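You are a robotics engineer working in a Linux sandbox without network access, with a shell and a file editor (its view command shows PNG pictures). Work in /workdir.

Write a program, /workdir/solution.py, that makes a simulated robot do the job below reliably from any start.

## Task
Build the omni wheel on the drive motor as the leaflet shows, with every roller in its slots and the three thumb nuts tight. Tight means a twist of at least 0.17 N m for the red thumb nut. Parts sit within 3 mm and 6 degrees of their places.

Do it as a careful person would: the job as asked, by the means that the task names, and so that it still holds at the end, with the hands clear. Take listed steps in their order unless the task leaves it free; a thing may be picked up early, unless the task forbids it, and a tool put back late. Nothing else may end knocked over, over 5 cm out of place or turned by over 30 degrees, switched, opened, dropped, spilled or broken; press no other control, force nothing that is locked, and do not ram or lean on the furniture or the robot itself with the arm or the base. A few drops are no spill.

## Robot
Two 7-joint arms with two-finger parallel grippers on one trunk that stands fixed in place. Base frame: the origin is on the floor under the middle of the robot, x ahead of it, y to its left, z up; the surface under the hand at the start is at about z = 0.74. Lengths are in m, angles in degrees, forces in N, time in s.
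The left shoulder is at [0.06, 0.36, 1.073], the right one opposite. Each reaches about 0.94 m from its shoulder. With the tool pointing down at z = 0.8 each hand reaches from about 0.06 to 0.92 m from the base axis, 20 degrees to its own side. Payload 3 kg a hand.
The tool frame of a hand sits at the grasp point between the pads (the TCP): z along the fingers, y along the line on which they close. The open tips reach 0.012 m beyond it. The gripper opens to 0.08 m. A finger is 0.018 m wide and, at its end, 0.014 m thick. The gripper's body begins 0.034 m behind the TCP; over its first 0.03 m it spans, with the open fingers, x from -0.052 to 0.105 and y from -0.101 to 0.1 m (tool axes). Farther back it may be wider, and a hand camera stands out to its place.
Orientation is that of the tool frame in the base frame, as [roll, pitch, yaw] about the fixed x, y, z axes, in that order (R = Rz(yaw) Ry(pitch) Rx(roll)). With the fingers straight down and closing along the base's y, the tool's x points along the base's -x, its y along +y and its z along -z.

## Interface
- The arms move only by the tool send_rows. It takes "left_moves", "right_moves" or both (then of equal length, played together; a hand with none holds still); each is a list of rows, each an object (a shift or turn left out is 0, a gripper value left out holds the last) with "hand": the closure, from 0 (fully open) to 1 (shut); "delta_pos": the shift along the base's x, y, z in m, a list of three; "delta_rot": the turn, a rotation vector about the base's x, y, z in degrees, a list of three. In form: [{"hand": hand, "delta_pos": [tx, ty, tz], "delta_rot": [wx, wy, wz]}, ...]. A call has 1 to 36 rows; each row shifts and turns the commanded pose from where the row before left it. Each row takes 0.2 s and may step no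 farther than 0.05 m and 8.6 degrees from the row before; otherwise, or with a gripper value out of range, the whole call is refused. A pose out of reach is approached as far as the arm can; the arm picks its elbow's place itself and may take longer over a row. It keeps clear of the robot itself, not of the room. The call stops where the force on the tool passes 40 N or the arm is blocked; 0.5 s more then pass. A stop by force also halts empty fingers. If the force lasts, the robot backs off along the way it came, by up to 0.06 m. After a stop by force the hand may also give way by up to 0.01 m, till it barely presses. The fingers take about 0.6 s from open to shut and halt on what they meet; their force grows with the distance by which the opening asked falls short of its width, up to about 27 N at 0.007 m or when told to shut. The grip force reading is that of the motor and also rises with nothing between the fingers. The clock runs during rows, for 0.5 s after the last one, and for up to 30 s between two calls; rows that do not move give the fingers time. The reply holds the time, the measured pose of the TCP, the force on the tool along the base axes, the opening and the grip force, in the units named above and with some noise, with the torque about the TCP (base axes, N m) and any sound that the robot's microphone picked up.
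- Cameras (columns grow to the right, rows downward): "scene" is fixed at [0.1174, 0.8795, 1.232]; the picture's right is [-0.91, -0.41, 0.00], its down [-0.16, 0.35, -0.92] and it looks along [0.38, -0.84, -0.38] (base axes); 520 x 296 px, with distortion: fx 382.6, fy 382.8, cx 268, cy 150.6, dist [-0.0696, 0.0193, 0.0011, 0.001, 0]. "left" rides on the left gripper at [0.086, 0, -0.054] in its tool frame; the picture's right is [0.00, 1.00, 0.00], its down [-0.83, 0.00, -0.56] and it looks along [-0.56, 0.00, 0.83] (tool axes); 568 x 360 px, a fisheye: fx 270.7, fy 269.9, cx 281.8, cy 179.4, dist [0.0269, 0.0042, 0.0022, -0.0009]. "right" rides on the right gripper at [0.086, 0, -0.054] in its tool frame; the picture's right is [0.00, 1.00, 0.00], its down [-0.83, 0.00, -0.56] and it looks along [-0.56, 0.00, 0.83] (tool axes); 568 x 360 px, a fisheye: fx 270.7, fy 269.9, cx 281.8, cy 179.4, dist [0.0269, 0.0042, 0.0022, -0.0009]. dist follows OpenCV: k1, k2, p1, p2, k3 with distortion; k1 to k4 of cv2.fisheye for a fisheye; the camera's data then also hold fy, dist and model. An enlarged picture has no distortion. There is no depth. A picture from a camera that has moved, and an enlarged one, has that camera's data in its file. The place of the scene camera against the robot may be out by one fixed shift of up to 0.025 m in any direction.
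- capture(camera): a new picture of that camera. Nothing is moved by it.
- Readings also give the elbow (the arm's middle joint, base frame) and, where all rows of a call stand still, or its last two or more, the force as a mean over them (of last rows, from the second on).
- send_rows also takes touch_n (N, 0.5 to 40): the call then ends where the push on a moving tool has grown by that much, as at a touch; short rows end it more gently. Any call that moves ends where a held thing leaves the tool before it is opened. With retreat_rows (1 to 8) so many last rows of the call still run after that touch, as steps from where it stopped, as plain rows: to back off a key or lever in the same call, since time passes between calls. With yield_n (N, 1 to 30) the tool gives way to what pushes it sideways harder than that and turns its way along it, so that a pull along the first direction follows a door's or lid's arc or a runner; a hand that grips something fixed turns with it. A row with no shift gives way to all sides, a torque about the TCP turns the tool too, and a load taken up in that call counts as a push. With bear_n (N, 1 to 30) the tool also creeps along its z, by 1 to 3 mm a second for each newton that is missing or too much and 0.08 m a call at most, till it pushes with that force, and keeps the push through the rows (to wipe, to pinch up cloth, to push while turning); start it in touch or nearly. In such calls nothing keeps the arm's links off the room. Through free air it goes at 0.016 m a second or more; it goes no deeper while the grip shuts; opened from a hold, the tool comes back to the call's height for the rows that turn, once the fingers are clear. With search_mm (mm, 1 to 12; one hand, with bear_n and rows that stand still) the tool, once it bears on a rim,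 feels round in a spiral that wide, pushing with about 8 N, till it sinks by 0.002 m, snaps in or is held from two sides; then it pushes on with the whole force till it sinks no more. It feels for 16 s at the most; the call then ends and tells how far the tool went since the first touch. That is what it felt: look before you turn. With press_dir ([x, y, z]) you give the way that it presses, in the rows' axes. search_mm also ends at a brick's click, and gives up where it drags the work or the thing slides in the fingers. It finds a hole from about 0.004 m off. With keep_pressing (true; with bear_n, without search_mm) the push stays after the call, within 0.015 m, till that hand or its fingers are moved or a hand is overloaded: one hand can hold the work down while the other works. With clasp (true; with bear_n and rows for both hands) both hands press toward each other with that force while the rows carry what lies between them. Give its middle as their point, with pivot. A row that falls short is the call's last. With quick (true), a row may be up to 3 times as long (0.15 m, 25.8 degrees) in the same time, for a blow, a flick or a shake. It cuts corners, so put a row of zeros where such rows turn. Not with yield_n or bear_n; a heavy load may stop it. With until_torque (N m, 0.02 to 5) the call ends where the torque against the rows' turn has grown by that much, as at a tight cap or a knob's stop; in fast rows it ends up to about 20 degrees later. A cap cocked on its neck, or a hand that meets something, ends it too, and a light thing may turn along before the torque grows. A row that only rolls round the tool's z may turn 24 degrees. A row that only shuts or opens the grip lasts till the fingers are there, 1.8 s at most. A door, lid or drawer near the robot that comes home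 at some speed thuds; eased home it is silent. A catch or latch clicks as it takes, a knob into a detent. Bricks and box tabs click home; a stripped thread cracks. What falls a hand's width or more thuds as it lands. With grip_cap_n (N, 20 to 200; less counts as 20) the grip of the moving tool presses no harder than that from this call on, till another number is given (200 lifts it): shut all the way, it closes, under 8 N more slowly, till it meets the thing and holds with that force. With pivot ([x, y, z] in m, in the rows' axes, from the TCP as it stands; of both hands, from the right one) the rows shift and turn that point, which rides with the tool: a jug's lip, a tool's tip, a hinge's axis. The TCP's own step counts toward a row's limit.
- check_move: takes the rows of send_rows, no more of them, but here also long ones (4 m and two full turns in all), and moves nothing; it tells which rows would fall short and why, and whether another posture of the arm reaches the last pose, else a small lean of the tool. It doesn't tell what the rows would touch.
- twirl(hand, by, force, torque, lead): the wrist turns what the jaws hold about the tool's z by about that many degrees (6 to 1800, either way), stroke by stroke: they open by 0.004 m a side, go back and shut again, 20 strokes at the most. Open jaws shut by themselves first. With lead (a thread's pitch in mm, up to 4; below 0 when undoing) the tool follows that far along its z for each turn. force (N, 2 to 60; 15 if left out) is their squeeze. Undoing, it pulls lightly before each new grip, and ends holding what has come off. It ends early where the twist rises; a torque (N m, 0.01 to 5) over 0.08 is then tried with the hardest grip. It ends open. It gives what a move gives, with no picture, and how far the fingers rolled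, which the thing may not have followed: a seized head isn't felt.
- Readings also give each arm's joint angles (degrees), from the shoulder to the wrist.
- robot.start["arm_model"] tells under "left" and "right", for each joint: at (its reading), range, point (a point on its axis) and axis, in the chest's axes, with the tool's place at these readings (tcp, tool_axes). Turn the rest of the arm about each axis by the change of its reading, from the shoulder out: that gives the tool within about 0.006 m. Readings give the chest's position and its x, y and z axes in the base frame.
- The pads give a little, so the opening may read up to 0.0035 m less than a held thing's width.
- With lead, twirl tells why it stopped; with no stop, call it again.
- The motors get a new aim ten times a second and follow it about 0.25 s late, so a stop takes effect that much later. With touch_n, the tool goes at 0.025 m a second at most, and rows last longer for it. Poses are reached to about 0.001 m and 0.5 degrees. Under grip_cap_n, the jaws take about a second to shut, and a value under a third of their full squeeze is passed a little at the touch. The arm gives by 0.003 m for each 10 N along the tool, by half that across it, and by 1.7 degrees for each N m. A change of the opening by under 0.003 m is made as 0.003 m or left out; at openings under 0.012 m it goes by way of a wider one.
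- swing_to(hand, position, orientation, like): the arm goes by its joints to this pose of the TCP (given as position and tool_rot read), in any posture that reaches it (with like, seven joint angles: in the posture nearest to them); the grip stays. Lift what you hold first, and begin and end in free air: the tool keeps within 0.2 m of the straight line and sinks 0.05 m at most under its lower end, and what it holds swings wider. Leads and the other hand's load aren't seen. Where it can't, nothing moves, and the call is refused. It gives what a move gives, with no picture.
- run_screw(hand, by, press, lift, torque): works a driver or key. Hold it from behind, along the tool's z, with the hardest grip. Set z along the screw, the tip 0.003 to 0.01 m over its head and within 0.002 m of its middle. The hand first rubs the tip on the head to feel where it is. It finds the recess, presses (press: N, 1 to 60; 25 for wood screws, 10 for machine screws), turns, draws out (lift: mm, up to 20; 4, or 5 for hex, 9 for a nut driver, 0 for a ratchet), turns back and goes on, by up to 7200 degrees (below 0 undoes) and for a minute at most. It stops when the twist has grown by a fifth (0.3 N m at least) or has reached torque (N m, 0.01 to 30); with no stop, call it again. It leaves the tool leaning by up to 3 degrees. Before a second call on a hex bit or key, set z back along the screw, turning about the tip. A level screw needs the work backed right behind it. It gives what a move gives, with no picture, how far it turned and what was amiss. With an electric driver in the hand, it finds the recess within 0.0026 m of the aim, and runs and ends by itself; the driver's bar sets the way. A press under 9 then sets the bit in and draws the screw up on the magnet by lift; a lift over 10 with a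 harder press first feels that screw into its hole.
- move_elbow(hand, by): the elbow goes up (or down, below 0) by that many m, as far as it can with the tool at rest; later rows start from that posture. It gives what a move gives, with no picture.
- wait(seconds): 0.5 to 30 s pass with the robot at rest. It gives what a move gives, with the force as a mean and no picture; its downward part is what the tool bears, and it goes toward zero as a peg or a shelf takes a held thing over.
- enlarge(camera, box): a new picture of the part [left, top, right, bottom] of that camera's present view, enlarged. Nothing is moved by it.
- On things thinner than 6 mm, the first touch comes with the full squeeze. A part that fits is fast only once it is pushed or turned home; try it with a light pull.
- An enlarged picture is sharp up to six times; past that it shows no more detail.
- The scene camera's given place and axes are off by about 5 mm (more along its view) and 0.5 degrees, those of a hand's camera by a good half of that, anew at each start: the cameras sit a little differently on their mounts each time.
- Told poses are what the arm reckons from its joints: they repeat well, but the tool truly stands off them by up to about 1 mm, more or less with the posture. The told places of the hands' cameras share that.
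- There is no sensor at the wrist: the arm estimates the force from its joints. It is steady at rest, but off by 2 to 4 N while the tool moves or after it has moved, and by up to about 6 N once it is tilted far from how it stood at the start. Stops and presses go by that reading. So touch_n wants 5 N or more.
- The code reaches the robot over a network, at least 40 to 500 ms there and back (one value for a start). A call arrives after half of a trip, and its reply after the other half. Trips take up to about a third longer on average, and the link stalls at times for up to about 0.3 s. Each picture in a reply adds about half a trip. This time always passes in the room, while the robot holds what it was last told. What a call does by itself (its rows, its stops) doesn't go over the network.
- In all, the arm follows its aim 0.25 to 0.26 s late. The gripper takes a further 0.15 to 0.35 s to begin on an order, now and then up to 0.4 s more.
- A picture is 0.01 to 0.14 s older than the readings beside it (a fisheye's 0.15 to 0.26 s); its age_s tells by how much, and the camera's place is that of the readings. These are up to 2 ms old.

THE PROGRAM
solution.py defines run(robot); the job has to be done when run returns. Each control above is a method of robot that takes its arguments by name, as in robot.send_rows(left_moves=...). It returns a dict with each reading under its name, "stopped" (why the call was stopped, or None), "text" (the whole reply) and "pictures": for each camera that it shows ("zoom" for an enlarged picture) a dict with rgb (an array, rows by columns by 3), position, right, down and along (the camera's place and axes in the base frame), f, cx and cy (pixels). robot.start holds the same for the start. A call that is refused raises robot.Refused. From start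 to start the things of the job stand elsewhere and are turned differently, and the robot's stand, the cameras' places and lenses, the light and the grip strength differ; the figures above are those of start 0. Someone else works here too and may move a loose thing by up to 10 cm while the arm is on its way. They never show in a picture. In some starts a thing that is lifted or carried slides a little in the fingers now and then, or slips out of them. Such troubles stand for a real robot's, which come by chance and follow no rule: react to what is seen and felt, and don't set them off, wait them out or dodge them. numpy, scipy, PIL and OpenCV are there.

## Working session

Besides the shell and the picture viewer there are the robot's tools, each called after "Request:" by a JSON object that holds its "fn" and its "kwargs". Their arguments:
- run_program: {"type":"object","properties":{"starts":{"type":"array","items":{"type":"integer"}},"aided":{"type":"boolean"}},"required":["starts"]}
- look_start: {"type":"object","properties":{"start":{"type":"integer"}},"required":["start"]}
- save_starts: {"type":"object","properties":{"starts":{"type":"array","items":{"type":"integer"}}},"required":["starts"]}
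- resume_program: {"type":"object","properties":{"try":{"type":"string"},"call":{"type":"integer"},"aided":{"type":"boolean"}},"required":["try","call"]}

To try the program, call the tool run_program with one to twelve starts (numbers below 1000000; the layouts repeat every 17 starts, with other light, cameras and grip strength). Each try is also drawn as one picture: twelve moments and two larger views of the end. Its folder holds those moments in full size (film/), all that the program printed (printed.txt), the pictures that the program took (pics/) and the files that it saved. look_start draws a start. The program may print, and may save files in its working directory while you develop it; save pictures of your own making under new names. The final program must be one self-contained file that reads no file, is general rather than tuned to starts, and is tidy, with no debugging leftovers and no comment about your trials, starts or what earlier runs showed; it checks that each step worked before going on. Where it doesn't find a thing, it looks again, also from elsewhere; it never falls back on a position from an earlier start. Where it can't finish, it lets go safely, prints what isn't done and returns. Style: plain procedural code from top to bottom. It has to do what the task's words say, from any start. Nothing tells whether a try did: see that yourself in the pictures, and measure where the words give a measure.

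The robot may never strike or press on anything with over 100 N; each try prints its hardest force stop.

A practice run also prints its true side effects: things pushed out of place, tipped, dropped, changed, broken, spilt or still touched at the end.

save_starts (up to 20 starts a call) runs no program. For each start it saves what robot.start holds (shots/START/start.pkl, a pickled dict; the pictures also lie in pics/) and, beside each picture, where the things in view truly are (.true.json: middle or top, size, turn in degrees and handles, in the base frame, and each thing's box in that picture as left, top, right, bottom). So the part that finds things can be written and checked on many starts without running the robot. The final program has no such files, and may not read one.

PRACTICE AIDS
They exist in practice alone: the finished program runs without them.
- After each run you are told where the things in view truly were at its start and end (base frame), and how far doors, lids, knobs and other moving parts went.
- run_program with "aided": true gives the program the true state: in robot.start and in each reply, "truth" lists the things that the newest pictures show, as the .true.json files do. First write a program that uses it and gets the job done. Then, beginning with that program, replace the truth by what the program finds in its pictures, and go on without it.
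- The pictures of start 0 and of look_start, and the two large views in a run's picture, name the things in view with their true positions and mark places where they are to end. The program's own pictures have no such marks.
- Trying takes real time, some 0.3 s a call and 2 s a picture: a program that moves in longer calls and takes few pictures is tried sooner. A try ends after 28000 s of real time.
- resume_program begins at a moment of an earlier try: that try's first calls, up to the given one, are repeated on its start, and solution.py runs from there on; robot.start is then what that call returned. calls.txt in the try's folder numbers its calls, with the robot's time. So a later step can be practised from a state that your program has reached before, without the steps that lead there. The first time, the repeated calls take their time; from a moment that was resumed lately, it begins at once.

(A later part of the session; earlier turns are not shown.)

```bash
cd /workdir && ls && wc -l src/*.py && cat src/00_head.py src/30_arms.py
```

```text
blob.py
dev
mk.sh
pics
runs
shots
solution.py
src
src_v1
src_v2
src_v3
src_v4
start0
tmp
   93 src/00_head.py
  183 src/10_parts.py
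  149 src/20_vision.py
  224 src/25_finding.py
  261 src/30_arms.py
   80 src/35_cameras.py
  187 src/40_scene.py
  221 src/50_planning.py
  115 src/60_handling.py
  337 src/70_steps.py
 1850 total
"""Builds the omni wheel on the drive motor in the order of the leaflet.

Bush, grey plate, six rollers, orange plate, six rollers, white plate, clamp ring, three thumb nuts.
Parts are found by fitting their outlines to the hand cameras' pictures. Lengths are in m, angles
in degrees unless said otherwise. A pose is a pair (position, rotation matrix) in the base frame.
"""
import cv2
import numpy as np
from scipy.optimize import least_squares
from scipy.spatial.transform import Rotation

HANDS = ("left", "right")
UP = np.array([0.0, 0.0, 1.0])
DOWN = np.diag([-1.0, 1.0, -1.0])
state = {}


class Trouble(Exception):
    """A step did not work and may be tried again."""


# ---------------------------------------------------------------- geometry

def turn(vector):
    """Rotation matrix of a rotation vector in radians."""
    return cv2.Rodrigues(np.asarray(vector, float))[0]


def rot_x(angle):
    return turn([np.radians(angle), 0, 0])


def rot_y(angle):
    return turn([0, np.radians(angle), 0])


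def rot_z(angle):
    return turn([0, 0, np.radians(angle)])


def heading(vector):
    return np.degrees(np.arctan2(vector[1], vector[0]))


def direction(angle):
    return np.array([np.cos(np.radians(angle)), np.sin(np.radians(angle)), 0.0])


def wrap(angle, period=360.0):
    return (angle + period / 2) % period - period / 2


def lean_of(axis):
    """Angle between an axis and the vertical."""
    return np.degrees(np.arccos(min(1.0, abs(axis[2]))))


def apart(a, b):
    """Horizontal distance."""
    return np.hypot(a[0] - b[0], a[1] - b[1])


def placed(pose, points):
    return np.asarray(points) @ pose[1].T + pose[0]


def compose(outer, inner):
    return placed(outer, inner[0]), outer[1] @ inner[1]


def inverse(pose):
    return -pose[1].T @ pose[0], pose[1].T


def raised(pose, height):
    return pose[0] + height * UP, pose[1]


def backed(pose, distance):
    return pose[0] - distance * pose[1][:, 2], pose[1]


def circle(radius, z, count, centre=(0.0, 0.0)):
    angles = np.arange(count) * 2 * np.pi / count
    return np.c_[centre[0] + radius * np.cos(angles), centre[1] + radius * np.sin(angles), np.full(count, z)]


def box(xs, ys, zs, step=1.0):
    """Points that fill a box."""
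    axes = [np.linspace(a, b, 1 + max(1, int(np.ceil((b - a) / step)))) for a, b in (xs, ys, zs)]
    return np.stack(np.meshgrid(*axes), -1).reshape(-1, 3)


# ---------------------------------------------------------------- the arms

FINGERTIP = 0.012


def command(name, **arguments):
    robot = state["robot"]
    try:
        state["reading"] = getattr(robot, name)(**arguments)
    except robot.Refused as refusal:
        raise Trouble("%s was refused: %s" % (name, refusal))
    return state["reading"]


def tool(hand):
    reading = state["reading"]
    return (np.array(reading[hand + "_position"], float),
            Rotation.from_euler("xyz", reading[hand + "_tool_rot"], degrees=True).as_matrix())


def opening(hand):
    return state["reading"][hand + "_opening"]


def joint_angles(hand):
    return np.array(state["reading"][hand + "_joint angles"], float)


def other_hand(hand):
    return HANDS[hand == "left"]


def side(hand):
    return 1 if hand == "left" else -1


def shoulder(hand):
    start = state["robot"].start
    return np.array(start["chest position"]) + np.array(start["arm_model"][hand]["point"][1]) @ start["chest axes"]


def forward(hand, joints):
    """Tool positions, tool axes and Jacobians for rows of joint angles."""
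    start = state["robot"].start
    model = start["arm_model"][hand]
    frames = np.tile(np.array(start["chest axes"], float).T, (len(joints), 1, 1))
    origins = np.array(start["chest position"], float)
    axes, points = [], []
    for k in range(7):
        axis, point = np.array(model["axis"][k]) / np.linalg.norm(model["axis"][k]), np.array(model["point"][k])
        axes.append(frames @ axis)
        points.append(frames @ point + origins)
        frames = frames @ Rotation.from_rotvec(np.radians(joints[:, k:k + 1] - model["at"][k]) * axis).as_matrix()
        origins = points[-1] - frames @ point
    positions = frames @ np.array(model["tcp"]) + origins
    axes, points = np.stack(axes, 2), np.stack(points, 2)
    jacobians = np.concatenate([np.cross(axes, positions[:, :, None] - points, axis=1), axes], 1)
    return positions, frames @ np.array(model["tool_axes"]).T, jacobians


def postures(hand, poses):
    """Elbow-up joint angles for these tool poses, and how awkward each is (infinite out of reach)."""
    positions, frames = (np.array(part) for part in zip(*poses))
    limits = np.array(state["robot"].start["arm_model"][hand]["range"], float)
    limits[0, 1], limits[3, 0] = 71.0, 38.0
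    joints = np.tile([0.0, 10.0, 0.0, 120.0, 0.0, 50.0, 0.0], (len(poses), 1))
    free = [0, 1, 3, 4, 5, 6]
    for step in range(32):
        at, axes, jacobians = forward(hand, joints)
        if step < 8:
            twist = np.cross(axes[:, :, 2], frames[:, :, 2])
        else:
            twist = Rotation.from_matrix(frames @ axes.transpose(0, 2, 1)).as_rotvec()
        error = np.c_[positions - at, twist]
        jacobians = jacobians[:, :, free]
        normal = jacobians.transpose(0, 2, 1) @ jacobians + 1e-4 * np.eye(6)
        change = np.degrees(np.linalg.solve(normal, jacobians.transpose(0, 2, 1) @ error[:, :, None])[:, :, 0])
        joints[:, free] += change * np.minimum(1, 25 / (np.abs(change).max(1, keepdims=True) + 1e-9))
        joints[:, :6] = np.clip(joints[:, :6], limits[:6, 0], limits[:6, 1])
    joints[:, 6] = limits[6].mean() + wrap(joints[:, 6] - limits[6].mean())
    margins = np.minimum(joints - limits[:, 0], limits[:, 1] - joints)
    awkward = np.sum(np.maximum(0, 1 - margins / 25) ** 2, 1)
    possible = (np.abs(error).max(1) < 1e-3) & (margins.min(1) > 3)
    return joints, np.where(possible, awkward, np.inf)


def hand_blocks(width):
    """The hand as blocks in the tool frame: x from, x to, |y| from, |y| to, z of the end nearest to the tips."""
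    half = width / 2
    return np.array([[-0.009, 0.009, half, half + 0.0145, FINGERTIP],
                     [-0.01, 0.01, half + 0.007, half + 0.02, -0.005],
                     [-0.0105, 0.0105, half + 0.014, half + 0.026, -0.013],
                     [-0.021, 0.021, -1.0, 0.102, -0.034],
                     [-0.052, -0.021, -1.0, 0.02, -0.043],
                     [0.021, 0.08, -1.0, 0.016, -0.056],
                     [0.08, 0.1, -1.0, 0.016, -0.048],
                     [0.1, 0.113, -1.0, 0.016, -0.056]])


def clearance(pose, width, cloud):
    """Least distance from the hand, and all that stands above it, to a cloud of points or to the table."""
    blocks = hand_blocks(width)
    heights = (pose[0][2] - TABLE + np.minimum(blocks[:, 0] * pose[1][2, 0], blocks[:, 1] * pose[1][2, 0])
               - blocks[:, 3] * abs(pose[1][2, 1]) + blocks[:, 4] * pose[1][2, 2])
    local = (cloud - pose[0]) @ pose[1]
    x, y, z = local[np.abs(local[:, :2]).max(1) < 0.15].T[:, :, None]
    gaps = np.stack([np.maximum(blocks[:, 0] - x, x - blocks[:, 1]),
                     np.maximum(blocks[:, 2] - np.abs(y), np.abs(y) - blocks[:, 3]), z - blocks[:, 4]])
    distances = np.linalg.norm(np.maximum(gaps, 0), axis=0) + np.minimum(gaps.max(0), 0)
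    return min(distances.min(initial=1.0), heights.min() + 0.003)


def move(hand, pose, step=0.03, **options):
    """A straight move of the tool; tells why it was stopped, if it was."""
    position, frame = tool(hand)
    shift, twist = pose[0] - position, Rotation.from_matrix(pose[1] @ frame.T).as_rotvec(degrees=True)
    count = int(np.clip(np.ceil(max(np.linalg.norm(shift) / step, np.linalg.norm(twist) / 6)), 1, 36))
    row = {"delta_pos": (shift / count).tolist(), "delta_rot": (twist / count).tolist()}
    return command("send_rows", **{hand + "_moves": [row] * count}, **options)["stopped"]


def feel(hand, pose, force=8.0):
    """A slow move that ends at a touch."""
    return move(hand, pose, 0.004, touch_n=force)


def settle(hand, pose):
    """Takes out what the joints' friction left of a move's error."""
    for _ in range(3):
        if np.linalg.norm(pose[0] - tool(hand)[0]) > 0.0004:
            move(hand, pose)


def wiggle(hand, centre, size):
    """Presses down lightly while circling and turning to and fro about a point, so that a part finds its way in."""
    start = tool(hand)
    poses = [compose((centre - 0.002 * UP + size * direction(angle), rot_z(1200 * size * direction(2 * angle)[1])),
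                     (start[0] - centre, start[1])) for angle in range(0, 361, 20)]
    poses = [start] + poses + [raised(start, -0.002)]
    rows = [{"delta_pos": (b[0] - a[0]).tolist(), "delta_rot": Rotation.from_matrix(b[1] @ a[1].T).as_rotvec(degrees=True).tolist()}
            for a, b in zip(poses, poses[1:])]
    command("send_rows", **{hand + "_moves": rows})


def roll(hand, angle, step, sink=0.0, **options):
    """Turns the upright tool about itself, anticlockwise from above; tells whether a twist ended it."""
    count = max(1, int(np.ceil(abs(angle) / step)))
    rows = [{"delta_pos": [0.0, 0.0, -sink]}] if sink else []
    rows += [{"delta_rot": (-angle / count * tool(hand)[1][:, 2]).tolist()}] * count
    stopped = command("send_rows", **{hand + "_moves": rows}, **options)["stopped"]
    if stopped and "force on the tool" in stopped:
        raise Trouble("the turning fingers met something")
    return bool(stopped)


def rise(hand):
    """Draws the hand back from whatever it is near, until it is well over the studs."""
    position, frame = tool(hand)
    height = TABLE + STUD_TOP + 0.08 - position[2]
    if height > 0.005:
        way = UP if position[2] > TABLE + FLANGE_TOP or lean_of(frame[:, 2]) > 50 else frame[:, 2] / frame[2, 2]
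        move(hand, (position + height * way, frame), 0.015)


def set_fingers(hand, width):
    command("send_rows", **{hand + "_moves": [{"hand": float(1 - width / 0.08)}]})
    return opening(hand)


def way_is_clear(hand, start, end):
    """Whether the hand and its load stay clear of everything on the way between two postures."""
    positions, frames, _ = forward(hand, start + np.linspace(0, 1, 20)[1:-1, None] * (end - start))
    cloud, load = obstacles(), state["load"][hand]
    for pose in zip(positions, frames):
        if clearance(pose, opening(hand), cloud) < 0.012:
            return False
        if load:
            carried = placed(compose(pose, load["held"]), load["shape"]["cloud"])
            low, high = carried.min(0) - 0.012, carried.max(0) + 0.012
            if np.any(np.all(cloud > low, 1) & np.all(cloud[:, :2] < high[:2], 1)):
                return False
    return True


def find_way(hand, start, end):
    """Postures that lead from one posture to another, over higher ones where the direct way is not clear."""
    for back in (0, 8, 16, 28):
        higher = [0, -back, 0, -back / 2, 0, back / 2, 0]
        shares = (0.25, 0.75) if back or abs(end[0] - start[0]) > 60 else ()
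        way = [start] + [start + share * (end - start) + higher for share in shares] + [end]
        if all(way_is_clear(hand, a, b) for a, b in zip(way, way[1:])):
            return way[1:]
    raise Trouble("the %s arm has no clear way" % hand)


def take_posture(hand, posture, splits=2):
    """Swings the arm to a posture. Where the robot finds no way in one go, it is asked for one half after the other."""
    positions, frames, _ = forward(hand, posture[None])
    try:
        stopped = command("swing_to", hand=hand, position=positions[0].tolist(), like=posture.tolist(),
                          orientation=Rotation.from_matrix(frames[0]).as_euler("xyz", degrees=True).tolist())["stopped"]
    except Trouble:
        if not splits:
            raise
        for half in ((joint_angles(hand) + posture) / 2, posture):
            take_posture(hand, half, splits - 1)
        return
    if stopped:
        raise Trouble("the %s arm was stopped on its way: %s" % (hand, stopped))


def swing(hand, pose):
    """Takes the tool through free air to a pose."""
    joints, awkward = postures(hand, [pose])
    if not np.isfinite(awkward[0]):
        raise Trouble("the %s arm does not reach there" % hand)
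    for posture in find_way(hand, joint_angles(hand), joints[0]):
        take_posture(hand, posture)


def parking(hand):
    return np.array([0.36, side(hand) * 0.68, 1.2]), rot_z(side(hand) * 45) @ DOWN


def parked(hand):
    return np.linalg.norm(tool(hand)[0] - parking(hand)[0]) < 0.05


def park(hand):
    if not parked(hand):
        swing(hand, parking(hand))


def travel(hand, pose):
    """Sends the other arm out of the way and this one to a pose."""
    state["aim"] = (hand, pose)
    park(other_hand(hand))
    swing(hand, pose)


def reach_costs(hand, poses, hovers):
    """How ill each pose suits an arm that comes to it from a pose above. Aims that have failed cost more."""
    joints, awkward = postures(hand, poses + hovers)
    wrist = np.abs(joints[:len(poses), 6] - joint_angles(hand)[6]) / 900
    failures = [sum(arm == hand and apart(aim[0], hover[0]) < 0.025 and np.trace(aim[1].T @ hover[1]) > 2.7
                    for arm, aim in state["failed"]) for hover in hovers]
    return awkward[:len(poses)] + 0.5 * awkward[len(poses):] + wrist + np.array(failures) + 0.6 * parked(hand)


def travel_to_any(poses, hands=HANDS):
    """Takes the hand that suits best to the one of these poses that suits it best, and tells which hand it is."""
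    cloud = obstacles()
    cramped = [0.0 if clearance(pose, 0.08, cloud) > 0.015 else np.inf for pose in poses]
    costs = np.array([reach_costs(hand, poses, poses) + cramped for hand in hands])
    if not np.isfinite(costs.min()):
        raise Trouble("no arm reaches there")
    row, column = np.unravel_index(costs.argmin(), costs.shape)
    travel(hands[row], poses[column])
    return hands[row]
```

```bash
cd /workdir && cat src/35_cameras.py src/40_scene.py
```

```text
# ---------------------------------------------------------------- the hand cameras

MOUNT = (np.array([0.086, 0.0, -0.0547]), rot_y(-34.26) @ rot_z(90))


def camera_on(pose, correction):
    """The camera's pose for a tool pose; the correction is the mount's shift (m) and turn (radians)."""
    return compose(pose, (MOUNT[0] + correction[:3], turn(correction[3:]) @ MOUNT[1]))


def finger_clouds(pose, width):
    pad = box((-0.0095, 0.0095), (width / 2 - 0.0005, width / 2 + 0.015), (-0.006, FINGERTIP + 0.0005))
    stem = np.vstack([box((-0.01, 0.01), (width / 2 + 0.005, width / 2 + 0.015), (-0.006, -0.004)),
                      box((-0.011, 0.011), (width / 2 + 0.013, width / 2 + 0.027), (-0.034, -0.02))])
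    body = box((-0.021, 0.021), (0.0, 0.102), (-0.04, -0.033))
    return [placed(pose, part * [1, sign, 1]) for part in (pad, stem, body) for sign in (-1, 1)]


def fisheye_pixels(hand, points):
    lens = state["robot"].start["pictures"][hand]
    local = placed(inverse(camera_on(tool(hand), state["mount"][hand])), points)
    across = np.maximum(np.hypot(local[:, 0], local[:, 1]), 1e-9)
    angle = np.arctan2(across, local[:, 2])
    angle = angle * (1 + sum(k * angle ** (2 * n + 2) for n, k in enumerate(lens["dist"])))
    return np.array([lens["cx"], lens["cy"]]) + lens["f"] * (angle / across)[:, None] * local[:, :2]


def look(hand, points):
    """An enlarged picture, taken at rest, that shows these points as far as the lens does."""
    command("wait", seconds=0.5)
    rows, columns = state["robot"].start["pictures"][hand]["rgb"].shape[:2]
    pixels = fisheye_pixels(hand, np.asarray(points))
    low, high = np.clip([pixels.min(0), pixels.max(0)], 0, [columns, rows])
    half = np.clip((high - low).max() / 2, 45, rows / 2)
    middle = np.clip((low + high) / 2, half, [columns - half, rows - half])
    picture = state["robot"].enlarge(camera=hand, box=[int(edge) for edge in np.r_[middle - half, middle + half]])
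    picture = picture["pictures"]["zoom"]
    axes = Rotation.from_matrix(np.array([picture["right"], picture["down"], picture["along"]]).T).as_matrix()
    pose = (tool(hand)[0], axes @ MOUNT[1].T)
    return {"image": cv2.GaussianBlur(picture["rgb"].astype(np.float32), (0, 0), 0.8), "f": picture["f"],
            "centre": np.array([picture["cx"], picture["cy"]]), "tool": pose,
            "pose": camera_on(pose, state["mount"][hand]), "hand": finger_clouds(pose, opening(hand))}


def viewpoint(point, distance, yaw, tilt, slant):
    """Tool pose that has the camera this far from a point, which it sees at a slant from the vertical.

    At yaw 0 the camera looks away from the robot; a tilt turns its axis from 34 degrees toward straight down.
    """
    frame = rot_z(yaw) @ rot_y(tilt) @ DOWN
    eye = point + distance * (np.cos(np.radians(slant)) * UP - np.sin(np.radians(slant)) * direction(yaw))
    return eye - frame @ MOUNT[0], frame


def solve_mount(views, motors):
    """The mount's correction and the motor's pose that explain all views, given the motor as each view has it.

    Also tells how well the worst view agrees with them.
    """
    start = (np.r_[np.mean([pose[0][:2] for pose in motors], 0), TABLE], motors[0][1])
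    scale = np.r_[[0.005] * 3, [0.007] * 3, 0.02, 0.02, 0.001, 0.1]

    def unpacked(x):
        x = x * scale
        return [dict(view, pose=camera_on(view["tool"], x[:6])) for view in views], (start[0] + x[6:9], turn(x[9] * UP) @ start[1])

    def cost(x):
        corrected, motor = unpacked(x)
        return np.concatenate([0.4 * softened(4 * misfit(view, motor, match) / span)
                               for view, match in zip(corrected, matches)] + [x])

    x = np.zeros(10)
    matches = [match_outline(view, MOTOR, pose, unhidden(view, ()), 2) for view, pose in zip(views, motors)]
    for span in (40, 8, 6, 4, 3, 2, 2):
        x = least_squares(cost, x, method="lm").x
        corrected, motor = unpacked(x)
        matches = [match_outline(view, MOTOR, motor, unhidden(view, ()), min(span, 8)) for view in corrected]
    return (x * scale)[:6], motor, min(agreement(view, motor, match, 2) for view, match in zip(corrected, matches))


# ---------------------------------------------------------------- what is known of the table

SHAPES = (ORANGE, GREY, WHITE, RING, ROLLER, NUT, BUSH)
MOTOR_CLOUDS = ([box((-0.065, 0.065), (-0.065, 0.065), (0.0, BASE_TOP), 0.01), drum(0.04, BASE_TOP, FLANGE_TOP),
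                 drum(0.008, FLANGE_TOP, SHAFT_TOP)] + [drum(0.003, FLANGE_TOP, STUD_TOP, stud) for stud in STUDS])


def is_flat(shape):
    return "edges" in shape


def cloud_of(thing):
    return placed(thing["pose"], thing["shape"]["cloud"])


def seat_of(part):
    """The place of a part of the wheel, in the base frame."""
    return compose(state["motor"], part["pose"])


def mounted():
    return [part for part in state["parts"] if part["on"]]


def mounted_clouds(shape):
    return [placed(seat_of(part), shape["cloud"]) for part in mounted() if part["shape"] is shape]


def loose(shape):
    return [thing for thing in state["things"] if thing["shape"] is shape]


def forget(thing):
    state["things"] = [other for other in state["things"] if other is not thing]


def on_wheel(pose):
    return pose[0][2] > TABLE + FLANGE_TOP


def astray(part):
    """The loose things of a part's shape that lie at its place on the wheel without being seated."""
    return [thing for thing in loose(part["shape"]) if on_wheel(thing["pose"]) and apart(thing["pose"][0], seat_of(part)[0]) < 0.02]


def lacking(shape):
    """How many things of a shape are still to be mounted but not known to lie anywhere."""
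    return max(0, sum(part["shape"] is shape and not part["on"] for part in state["parts"]) - len(loose(shape)))


def fixed_clouds(parts=None):
    """The leaflet, the motor and the parts on it: those that are mounted unless others are named."""
    if not state["motor"]:
        return []
    return ([placed(state["leaflet"], LEAFLET_CLOUD)] + [placed(state["motor"], cloud) for cloud in MOTOR_CLOUDS]
            + [placed(state["motor"], cloud_of(part)) for part in parts or mounted()])


def obstacles(without=None):
    columns = [drum(0.085, TABLE, shoulder(arm)[2] + 0.08, shoulder(arm)) for arm in HANDS]
    return np.vstack(columns + fixed_clouds() + [cloud_of(thing) for thing in state["things"] if thing is not without])


def standing_over(z):
    """What may hide something at this height from the cameras."""
    return [np.maximum(cloud, [-9, -9, z]) for cloud in fixed_clouds() if cloud[:, 2].max() > z + 0.003]


def take_note(view):
    """Brings the list of loose things up to date with a picture."""
    size = view["image"].shape[0]
    for shape in SHAPES:
        if not loose(shape) and not lacking(shape):
            continue
        hiding = standing_over(TABLE + shape["height"]) + fixed_clouds()[:1]
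        if shape is NUT or shape is BUSH:
            hiding += [cloud_of(thing) for thing in loose(ORANGE)]
        poses = [pose for _, pose in (find_flat if is_flat(shape) else find_small)(view, shape, *footprint(view, TABLE), hiding)]
        seen = unhidden(view, hiding)
        for thing in loose(shape):
            replaced = any(is_flat(shape) or shape is BUSH or apart(pose[0], thing["pose"][0]) < 0.016 for pose in poses)
            if replaced or sample(seen, np.clip(project(view, cloud_of(thing)), 0, size)).all():
                forget(thing)
        state["things"] += [{"shape": shape, "pose": pose} for pose in poses]


def note_perched(view):
    """Looks in a picture for lacking things that lie on a plate or on the motor, or lean on something."""
    top = seat_of(top_plate())[0]
    wheel = np.r_[top[:2], max(top[2], TABLE + FLANGE_TOP)]
    plates = [thing["pose"][0] for thing in state["things"] if is_flat(thing["shape"])]
    for shape in filter(lacking, SHAPES):
        known = [cloud_of(thing) for thing in loose(shape)] + fixed_clouds()[:1] + mounted_clouds(shape)
        if is_flat(shape):
            found = find_leaning(view, shape, *footprint(view, TABLE), known) or find_leaning(view, shape, wheel, 0.17, known)
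        else:
            found = [result for floor in plates + [wheel] for result in find_small(view, shape, floor, 0.09, known)]
        if found:
            state["things"].append({"shape": shape, "pose": max(found, key=lambda result: result[0])[1]})


def note_bare_table(view):
    """Keeps the places that show nothing but table top, as spots to set things aside."""
    grain = 0.005
    centre, half = footprint(view, TABLE)
    image, seen, places = plan_of(view, centre, half, grain, ())
    shares = image / (image.sum(2, keepdims=True) + 1)
    wood = (np.abs(shares - WOOD / WOOD.sum()).sum(2) < 0.09) & (image.sum(2) > 0.6 * WOOD.sum()) & (seen > 0)
    bare = cv2.erode(wood.astype(np.uint8), np.ones((17, 17), np.uint8), borderValue=0)
    state["bare"] += list(places[::6, ::6][bare[::6, ::6] > 0])


def overview(hand, x, y, height=0.58, far=0.34):
    """A picture of the table from high over a place."""
    frame = rot_y(22) @ DOWN
    travel(hand, (np.array([x, y, TABLE + height]) - frame @ MOUNT[0], frame))
    set_fingers(hand, 0.08)
    return look(hand, box((x - 0.28, x + far), (y - 0.3, y + 0.3), (TABLE, TABLE)))


def look_down(point, distance, radius, hands=HANDS, yaws=range(-180, 180, 30)):
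    """A picture of the surroundings of a point from nearly straight above, and the hand that took it."""
    hand = travel_to_any([viewpoint(point, distance, yaw, 20, 8) for yaw in yaws], hands)
    set_fingers(hand, 0.08)
    return look(hand, circle(radius, point[2], 12, point)), hand


def survey():
    """Looks over the whole table."""
    for hand, y in (("left", 0.42), ("right", 0.03), ("right", -0.33)):
        view = overview(hand, 0.44, y)
        take_note(view)
        note_bare_table(view)


def search():
    """Looks for the things that are lacking: where the last trouble was, over the whole table, then place by place."""
    motor = state["motor"][0]
    places = [state["trouble at"], None, motor] + [motor + 0.13 * direction(angle) for angle in (0, 90, 180, 270)]
    places += [(x, y) for x, sign in ((0.62, 1), (0.36, -1)) for y in sign * np.linspace(-0.55, 0.55, 6)]
    for place in places[0 if state["bare"] else 1:]:
        if not any(lacking(shape) for shape in SHAPES):
            break
        try:
            if place is None:
                survey()
            else:
                view = look_down(np.r_[place[:2], TABLE], 0.36, 0.19)[0]
                take_note(view)
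                note_perched(view)
        except Trouble as trouble:
            recover(trouble)
    state["unfound"] = sum(lacking(shape) for shape in SHAPES)
    state["idle"] += 5 * bool(state["unfound"])


def find_motor_and_leaflet():
    for x, y, height in ((0.44, 0.05, 0.58), (0.5, -0.05, 0.52), (0.4, 0.12, 0.5), (0.46, -0.15, 0.58)):
        view = overview("right", x, y, height, 0.5)
        leaflet = find_leaflet(view)
        motor = leaflet and find_motor(view, [placed(leaflet, LEAFLET_CLOUD)])
        if motor:
            state.update(leaflet=leaflet, motor=motor)
            return
    raise Trouble("the motor and the leaflet were not found")


def calibrate(hand):
    """Finds how the camera sits on this hand, and the motor's place, from four views of the motor."""
    motor = state["motor"]
    middle, yaws = motor[0] + 0.07 * UP, np.arange(-180, 180, 15)
    joints, awkward = postures(hand, [viewpoint(middle, 0.25, yaw, 0, 27) for yaw in yaws])
    spin, views = 25 * (len(state["failed"]) % 3), []
    for wrist, tilt in ((40, 0), (-45, 0), (-130, 0), (-90, 28)):
        yaw = yaws[np.argmin(np.abs(joints[:, 6] - wrist - spin) + 100 * awkward)]
        travel(hand, viewpoint(middle, 0.25, yaw, tilt, 27 - 0.6 * tilt))
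        views.append(look(hand, motor[0] + np.vstack([circle(0.092, 0, 12), circle(0.035, STUD_TOP, 12)])))
    options = [[match_pose(view, MOTOR, motor, (angle - 2, angle, angle + 2)) for view in views] for angle in (0, 90, 180, 270)]
    best = max(options, key=lambda option: sum(score for score, _ in option))
    poses = [fit(view, MOTOR, guess, (0.003, 0.005, 0.4, 2))[0] for view, (_, guess) in zip(views, best)]
    correction, motor, quality = solve_mount(views, poses)
    if quality < 0.45:
        raise Trouble("the %s camera's views of the motor do not agree" % hand)
    state["mount"][hand], state["motor"] = correction, motor
    state["calibrated"].append(hand)
```

```bash
cd /workdir && cat src/50_planning.py src/60_handling.py
```

```text
# ---------------------------------------------------------------- choosing grips

HOVER = 0.11
NUT_GAP = 0.034


def hold(grip, width, gap, penalty=0.0, mounts=True):
    """A way to hold a thing: the tool's pose in the thing's frame, the width between the pads and the opening around it."""
    return {"held": inverse(grip), "width": width, "gap": gap, "penalty": penalty, "mounts": mounts, "pinch": False}


def from_above(tip, tilt):
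    """A tool pose, leaning away from its camera by a tilt, whose lowest fingertip corner is as deep as this point."""
    frame = rot_y(tilt) @ DOWN
    return np.array(tip) + 0.009 * abs(np.sin(np.radians(tilt))) * UP - FINGERTIP * frame[:, 2], frame


def plate_holds(shape, depth, tilts):
    """The pads wedge into two gaps, between the hub and the arms that flank the gap between them."""
    return [hold(compose((np.zeros(3), rot_z(shape["gaps_at"])),
                         from_above((0.034 - 0.003 * np.tan(np.radians(tilt)), 0, -depth), tilt)), 0.072, 0.08, tilt / 60)
            for tilt in tilts]


def spins(step, first=(np.zeros(3), np.eye(3))):
    return [((first[0], first[1] @ rot_z(angle)), 0.0) for angle in range(0, 360, step)]


# drop: how far over its place a thing is let go, at the least and at the most. turns: the turns that leave it as it is,
# each with a cost. play: how far it may be seen off its place, sideways, in height and in lean.
# The bush's last hold serves to stand it up when it has fallen over. The nut's last ones take it when it lies on its
# rim, and lay it on its rim when it is upside down.
END_GRIP = (np.array([-FINGERTIP - AXLE_RADIUS - 0.0012, 0, 0]), rot_y(90) @ rot_z(90))
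FLAT = {"turns": spins(60), "play": (0.004, 0.002, 1.5)}
GREY.update(FLAT, drop=(0.0, 0.002), holds=plate_holds(GREY, 0.0105, (14, 24)))
ORANGE.update(FLAT, drop=(0.0, 0.002), holds=plate_holds(ORANGE, 0.012, (0, 14, 24)))
WHITE.update(FLAT, drop=(0.0, 0.011), holds=plate_holds(WHITE, 0.0065, (0, 10)))
RING.update(FLAT, drop=(0.0, 0.003),
            holds=[hold(compose((np.zeros(3), rot_z(angle)), from_above((0, 0, -0.0055), tilt)), 0.078, 0.08, abs(tilt) / 60)
                   for angle in (0, 30) for tilt in (0, 15, -15, 30)])
BUSH.update(drop=(0.029, 0.032), turns=spins(15) + spins(15, (-BUSH_HEIGHT * UP, rot_x(180))), play=(0.0025, 0.007, 9.0),
            holds=[hold(from_above((0, 0, -0.009 - tilt / 8000), tilt), 2 * BUSH_RADIUS, 0.036, tilt / 60, tilt < 20)
                   for tilt in (0, 8, 15, 30, 42)]
            + [hold(backed((-0.007 * UP, rot_y(68) @ DOWN), 0.006), 2 * BUSH_RADIUS, 0.036, 2.5, False)])
NUT.update(drop=(0.0, 0.002), turns=spins(15), play=(0.0025, 0.008, 9.0),
           holds=[hold(from_above((0, 0, -0.0115 - abs(tilt) / 20000), tilt), 0.024, NUT_GAP, abs(tilt) / 40, tilt < 30)
                  for tilt in (0, 7, 15, -12, 24, -24, 36)]
           + [hold(backed((-0.005 * UP, rot_y(tilt) @ DOWN), 0.007), 0.024, NUT_GAP, 1.5) for tilt in (62, 72, 84)]
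           + [hold(compose((np.zeros(3), rot_x(180)), from_above((-0.0045, 0, 0.0015), 50)), 0.024, NUT_GAP, 2.5, False)])
ROLLER.update(drop=(0.0, 0.004), play=(0.0022, 0.003, 9.0),
              turns=[((np.zeros(3), rot_x(flip) @ rot_z(lean)), abs(lean) / 50)
                     for flip in (0, 180) for lean in (0, 8, -8, 18, -18, 30, -30)],
              holds=[hold(END_GRIP, 2 * ROLLER_HALF, 0.046)]
              + [hold(compose((np.zeros(3), rot_y(-90)), from_above((0, 0, -0.004 - abs(tilt) / 10000), tilt)),
                      2 * ROLLER_RADIUS, 0.034, abs(tilt) / 60, False) for tilt in (0, 10, -10, 20, -20, 32)])
PINCHES = [(compose((np.zeros(3), rot_z(yaw)), from_above((shift, 0, -depth), tilt)), abs(tilt) / 60 + penalty)
           for yaw in range(0, 360, 15) for tilt in (0, 12, -12, 24, -24, 36, 48)
           for shift, depth, penalty in ((0, 0.005, 0), (0.007, 0.005, 0.5), (-0.007, 0.005, 0.5), (0, 0.001, 1))]


def tool_at(pose, held):
    """The tool's pose that has a held thing at this pose."""
    return compose(pose, inverse(held))


def variants(shape, pose):
    return [(compose(pose, change), penalty) for change, penalty in shape["turns"]]


def least_costly(costs, extra):
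    """The lowest sum of a cost and its dearer extra, which is worked out only where it can matter; and its number."""
    best = (np.inf, None)
    for number in np.argsort(costs):
        if costs[number] >= best[0]:
            break
        total = costs[number] + extra(number)
        if total < best[0]:
            best = (total, number)
    return best


def best_pick(hand, thing, way, cloud):
    """Cost of the best pick of a thing with this hold, and the thing's pose turned to suit it."""
    options = variants(thing["shape"], thing["pose"])
    poses = [tool_at(pose, way["held"]) for pose, _ in options]
    costs = reach_costs(hand, poses, [backed(pose, HOVER) for pose in poses]) + [penalty for _, penalty in options]
    screens = cloud[cloud[:, 2] > max(TABLE + 0.05, thing["pose"][0][2] + 0.06)]

    def cramped(number):
        room = clearance(poses[number], way["gap"], cloud)
        hover = backed(poses[number], HOVER)
        if room < 0.002 or clearance(hover, way["gap"], cloud) < 0.02:
            return np.inf
        eye = placed(hover, MOUNT[0])
        ray = eye - thing["pose"][0]
        beside = screens - thing["pose"][0] - np.outer(np.clip((screens[:, 2] - thing["pose"][0][2]) / ray[2], 0, 1), ray)
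        hidden = np.linalg.norm(beside, axis=1).min() < 0.015
        return np.inf if hidden else max(0.0, 1 - room / 0.004) + 0.3 * max(0.0, 1 - room / 0.012)

    cost, number = least_costly(costs, cramped)
    return cost, number is not None and options[number][0]


def release_height(pose, gap, cloud, least, most):
    """How far over a pose the hand has to stay to be clear of everything; infinite if that is more than the most."""
    height = least
    while height <= most:
        room = clearance(raised(pose, height), gap, cloud)
        if room >= 0.0008:
            return height
        height += max(0.0003, 0.0008 - room)
    return np.inf


def best_seat(hand, shape, way, seats, cloud):
    """Cost of the best way to set a thing with this hold on one of the seats, its pose there, and that seat's number."""
    options = [(pose, penalty, number) for number, seat in enumerate(seats) for pose, penalty in variants(shape, seat)]
    poses = [tool_at(pose, way["held"]) for pose, _, _ in options]
    costs = reach_costs(hand, poses, [raised(pose, 0.1) for pose in poses]) + [option[1] for option in options]
    leaflet = fixed_clouds()[0]

    def cramped(number):
        near_leaflet = clearance(raised(poses[number], 0.02), way["gap"], leaflet) < 0.018
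        return np.inf if near_leaflet else 60 * release_height(poses[number], way["gap"], cloud, *shape["drop"])

    cost, number = least_costly(costs, cramped)
    return (cost,) + ((None, None) if number is None else options[number][::2])


def plan(things, seats, mounting):
    """The best hand, thing and hold with which to bring one of these like things to one of the seats, or None."""
    best, seatings = None, {}
    for thing in things:
        cloud = obstacles(thing)
        for hand in HANDS:
            for kind, way in enumerate(thing["shape"]["holds"]):
                if mounting and not way["mounts"]:
                    continue
                if (hand, kind) not in seatings:
                    seatings[hand, kind] = best_seat(hand, thing["shape"], way, seats, cloud)[0]
                cost = (seatings[hand, kind] - 0.6 * parked(hand) + way["penalty"]
                        + 10 * min(0.19, apart(thing["pose"][0], state["motor"][0])))
                if cost < (best["cost"] if best else np.inf):
                    pick_cost, pose = best_pick(hand, thing, way, cloud)
                    if cost + pick_cost < (best["cost"] if best else np.inf):
                        best = {"cost": cost + pick_cost, "hand": hand, "thing": thing, "way": way, "pose": pose,
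                                "tries": 2 * mounting}
    return best


def plan_pinch(thing):
    """The best pinch about its middle, at any turn of the hand, for a small thing that no proper hold can take; or None."""
    if is_flat(thing["shape"]):
        return None
    points, cloud = cloud_of(thing), obstacles(thing)
    stand_in = {"shape": {"turns": PINCHES}, "pose": ((points.min(0) + points.max(0)) / 2, np.eye(3))}
    way = hold((np.zeros(3), np.eye(3)), NUT_HEIGHT, 0.038 if thing["shape"] is NUT else 0.063)
    cost, grip, hand = min((best_pick(hand, stand_in, way, cloud) + (hand,) for hand in HANDS), key=lambda option: option[0])
    return grip and {"cost": cost, "hand": hand, "thing": thing, "pose": thing["pose"], "tries": -1,
                     "way": dict(way, held=compose(inverse(grip), thing["pose"]), pinch=True)}


def plan_aside(thing):
    seats = spare_seats(thing["shape"], thing["pose"])
    return seats and plan([thing], seats, False)


def spare_seats(shape, pose, as_it_lay=False):
    """Poses on the bare table, close to where a thing lay, in which it is out of the way and easy to take again.

    A roller that stood on its end is set down leaning, so that it falls onto its side.
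    """
    radius = shape.get("radius", AXLE_HALF)
    cloud = obstacles()
    spots = [spot for spot in state["bare"] if 0.3 < spot[0] < 0.7 and abs(spot[1]) < 0.6
             and apart(spot, state["motor"][0]) > 0.18 + radius and placed(inverse(state["leaflet"]), spot)[0] < -0.07 - radius]
    rooms = [np.linalg.norm(cloud[:, :2] - spot[:2], axis=1).min() - radius for spot in spots]
    costs = [apart(spot, pose[0]) + 12 * max(0.0, 0.035 - room) if room > 0.008 else np.inf for spot, room in zip(spots, rooms)]
    height, frames = shape["height"], tipped(90, 180)[::6] if shape is ROLLER else [np.eye(3)]
    if as_it_lay:
        on_end = shape is ROLLER and lean_of(pose[1][:, 2]) < 20
        leans = [turn(np.radians(50) * direction(angle)) for angle in range(0, 360, 60)] if on_end else [np.eye(3)]
        frames = [rot_z(angle) @ lean @ pose[1] for lean in leans for angle in range(0, 360, 45)]
        height = -(shape["cloud"] @ frames[0][2]).min()
    elif shape is NUT and pose[1][2, 2] < -0.8:
        height, frames = NUT_RADIUS, tipped(98)[::4]
    return [(spots[number] + height * UP, frame)
            for number in np.argsort(costs)[:12:3] if np.isfinite(costs[number]) for frame in frames]


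def trapped(thing):
    """Whether the finished wheel would leave no easy way to take this loose thing."""
    cloud = np.vstack(fixed_clouds(state["parts"]) + [obstacles(thing)])
    return (apart(thing["pose"][0], state["motor"][0]) < 0.19
            and all(best_pick(hand, thing, way, cloud)[0] + way["penalty"] - 0.6 * parked(hand) > 1.2
                    for way in thing["shape"]["holds"] for hand in HANDS))


def in_the_way(shape):
    """The loose things that have to be moved aside before one of this shape is mounted."""
    others = [thing for thing in state["things"] if thing["shape"] is not shape]
    found = [thing for thing in others if on_wheel(thing["pose"]) or ((shape is GREY or shape is ORANGE) and trapped(thing))]
    for plate in loose(shape) if is_flat(shape) else ():
        found += [thing for thing in others if not is_flat(thing["shape"])
                  and np.linalg.norm((cloud_of(thing) - plate["pose"][0])[:, :2], axis=1).min() < shape["radius"] + 0.001]
    return found


def choices(parts):
    """Picks that bring one of these like parts nearer to its place, the most fitting first; None for those that fail."""
    shape = parts[0]["shape"]
    wanted = [thing for thing in loose(shape) if on_wheel(thing["pose"])] or loose(shape)
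    neighbours = [thing for thing in state["things"] if thing["shape"] is not shape
                  and any(apart(thing["pose"][0], other["pose"][0]) < 0.12 for other in wanted)]
    for thing in in_the_way(shape):
        yield plan_aside(thing) or plan_pinch(thing)
    yield plan(wanted, [seat_of(part) for part in parts], True)
    yield from map(plan_aside, wanted + neighbours)
    yield from map(plan_pinch, wanted)


# ---------------------------------------------------------------- picking and setting down

def around(shape, pose, margin=0.012):
    """The corners of a box around a thing, to frame a picture."""
    cloud = placed(pose, shape["cloud"])
    return box(*zip(cloud.min(0) - [margin, margin, 0], cloud.max(0) + [margin, margin, 0]))


def refit(view, shape, guess, spread, reach):
    """A close fit that leaves out what the motor and its parts hide."""
    return fit_closely(view, shape, guess, spread, reach, standing_over(placed(guess, shape["cloud"])[:, 2].max()))


def locate(hand, thing, reach):
    """Takes a picture of a loose thing and sets its pose right; forgets it if it is not there."""
    shape = thing["shape"]
    view = look(hand, around(shape, thing["pose"]))
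    pose, quality = refit(view, shape, thing["pose"], (0.004, 0.004, shape["sway"], 8), reach)
    if not is_flat(shape) and quality < (0.85 if shape is NUT else 0.6):
        rival = find_tumbled(view, shape, pose, mounted_clouds(shape))
        if rival[1] > max(0.72, quality + 0.08) and rival[0][1][:, 2] @ pose[1][:, 2] < 0.98:
            thing["pose"] = rival[0]
            raise Trouble("the %s lies another way than it seemed to" % shape["name"])
    if quality < 0.6:
        forget(thing)
        raise Trouble("the %s is not where it was" % shape["name"])
    thing["pose"] = pose


def pick(choice):
    """Takes a loose thing in the chosen way and lifts it."""
    hand, thing, way = choice["hand"], choice["thing"], choice["way"]
    shape = thing["shape"]
    thing["pose"] = choice["pose"]
    travel(hand, backed(tool_at(thing["pose"], way["held"]), HOVER))
    set_fingers(hand, way["gap"])
    for distance, reach in ((0.035, 0.006), (0.0, 0.002)):
        locate(hand, thing, reach)
        grip = tool_at(thing["pose"], way["held"])
        if clearance(grip, way["gap"], obstacles(thing)) < 0.0005:
            raise Trouble("there is no room to grip the %s that way" % shape["name"])
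        stopped = move(hand, backed(grip, distance), 0.015) if distance else feel(hand, grip)
        if stopped and np.linalg.norm(tool(hand)[0] - grip[0]) > 0.0015:
            forget(thing)
            raise Trouble("the fingers met something over the %s" % shape["name"])
    settle(hand, grip)
    width = set_fingers(hand, 0.0)
    forget(thing)
    if not way["width"] - 0.005 < width < (way["gap"] - 0.005 if way["pinch"] else way["width"] + 0.004):
        set_fingers(hand, max(way["gap"], min(0.08, width + 0.008)))
        raise Trouble("the grip on the %s closed to %.1f mm" % (shape["name"], 1000 * width))
    state["load"][hand] = {"shape": shape, "held": compose(inverse(tool(hand)), thing["pose"]), "way": way, "width": width,
                           "tries": choice["tries"], "origin": thing["pose"]}
    move(hand, raised(tool(hand), 0.008), 0.004)
    check_load(hand)
    if on_wheel(thing["pose"]):
        rise(hand)
    else:
        move(hand, backed(raised(grip, 0.008), HOVER))
    check_load(hand)
    if is_flat(shape) and abs(thing["pose"][0][2] - shape["height"] - TABLE) < 0.003:
        state["bare"].append(np.r_[thing["pose"][0][:2], TABLE])


def check_load(hand):
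    load = state["load"][hand]
    if opening(hand) < load["width"] - 0.004:
        raise Trouble("the %s slipped out of the fingers" % load["shape"]["name"])


def measure_load(hand, more=()):
    """Sees how the thing lies in the fingers. The picture shows more points too, and is returned."""
    load = state["load"][hand]
    view = look(hand, np.vstack([around(load["shape"], compose(tool(hand), load["held"]), 0.007), *more]))
    check_load(hand)
    pose, quality = None, -1.0
    for slide in ((0, 0, 0), (0.007, 0, 0.003), (-0.007, 0, 0.003), (0, 0, 0.007)):
        if quality < 0.8:
            guess = compose(view["tool"], (load["held"][0] + slide, load["held"][1]))
            pose, quality = max((pose, quality), fit_closely(view, load["shape"], guess, (0.002, 0.002, 4, 3), 0.003),
                                key=lambda result: result[1])
    if quality < 0.55:
        raise Trouble("the %s is not seen well in the fingers" % load["shape"]["name"])
    load["held"] = compose(inverse(view["tool"]), pose)
    return view


def let_go(hand, pose):
    """Opens the fingers and draws them up. The load becomes a loose thing at this pose, which is returned."""
    load = state["load"][hand]
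    set_fingers(hand, load["way"]["gap"])
    thing = {"shape": load["shape"], "pose": pose}
    state["load"][hand] = None
    state["things"].append(thing)
    move(hand, raised(tool(hand), 0.012), 0.006)
    move(hand, raised(tool(hand), 0.075))
    return thing


def set_aside(hand):
    """Sets the load down on a bare spot of the table, or else where it came from."""
    load = state["load"][hand]
    seats = spare_seats(load["shape"], load["origin"], load["way"]["pinch"])
    seat = (seats and best_seat(hand, load["shape"], load["way"], seats, obstacles())[1]) or load["origin"]
    travel(hand, raised(tool_at(seat, load["way"]["held"]), 0.1))
    if load["tries"] == 0:
        load["tries"] -= 1
        measure_load(hand)
    goal = tool_at(seat, load["held"])
    if not move(hand, raised(goal, 0.03), 0.015):
        feel(hand, raised(goal, min(0.02, release_height(goal, load["way"]["gap"], obstacles(), 0.0, 0.02))), 6)
    check_load(hand)
    locate(hand, let_go(hand, seat), 0.006)
```

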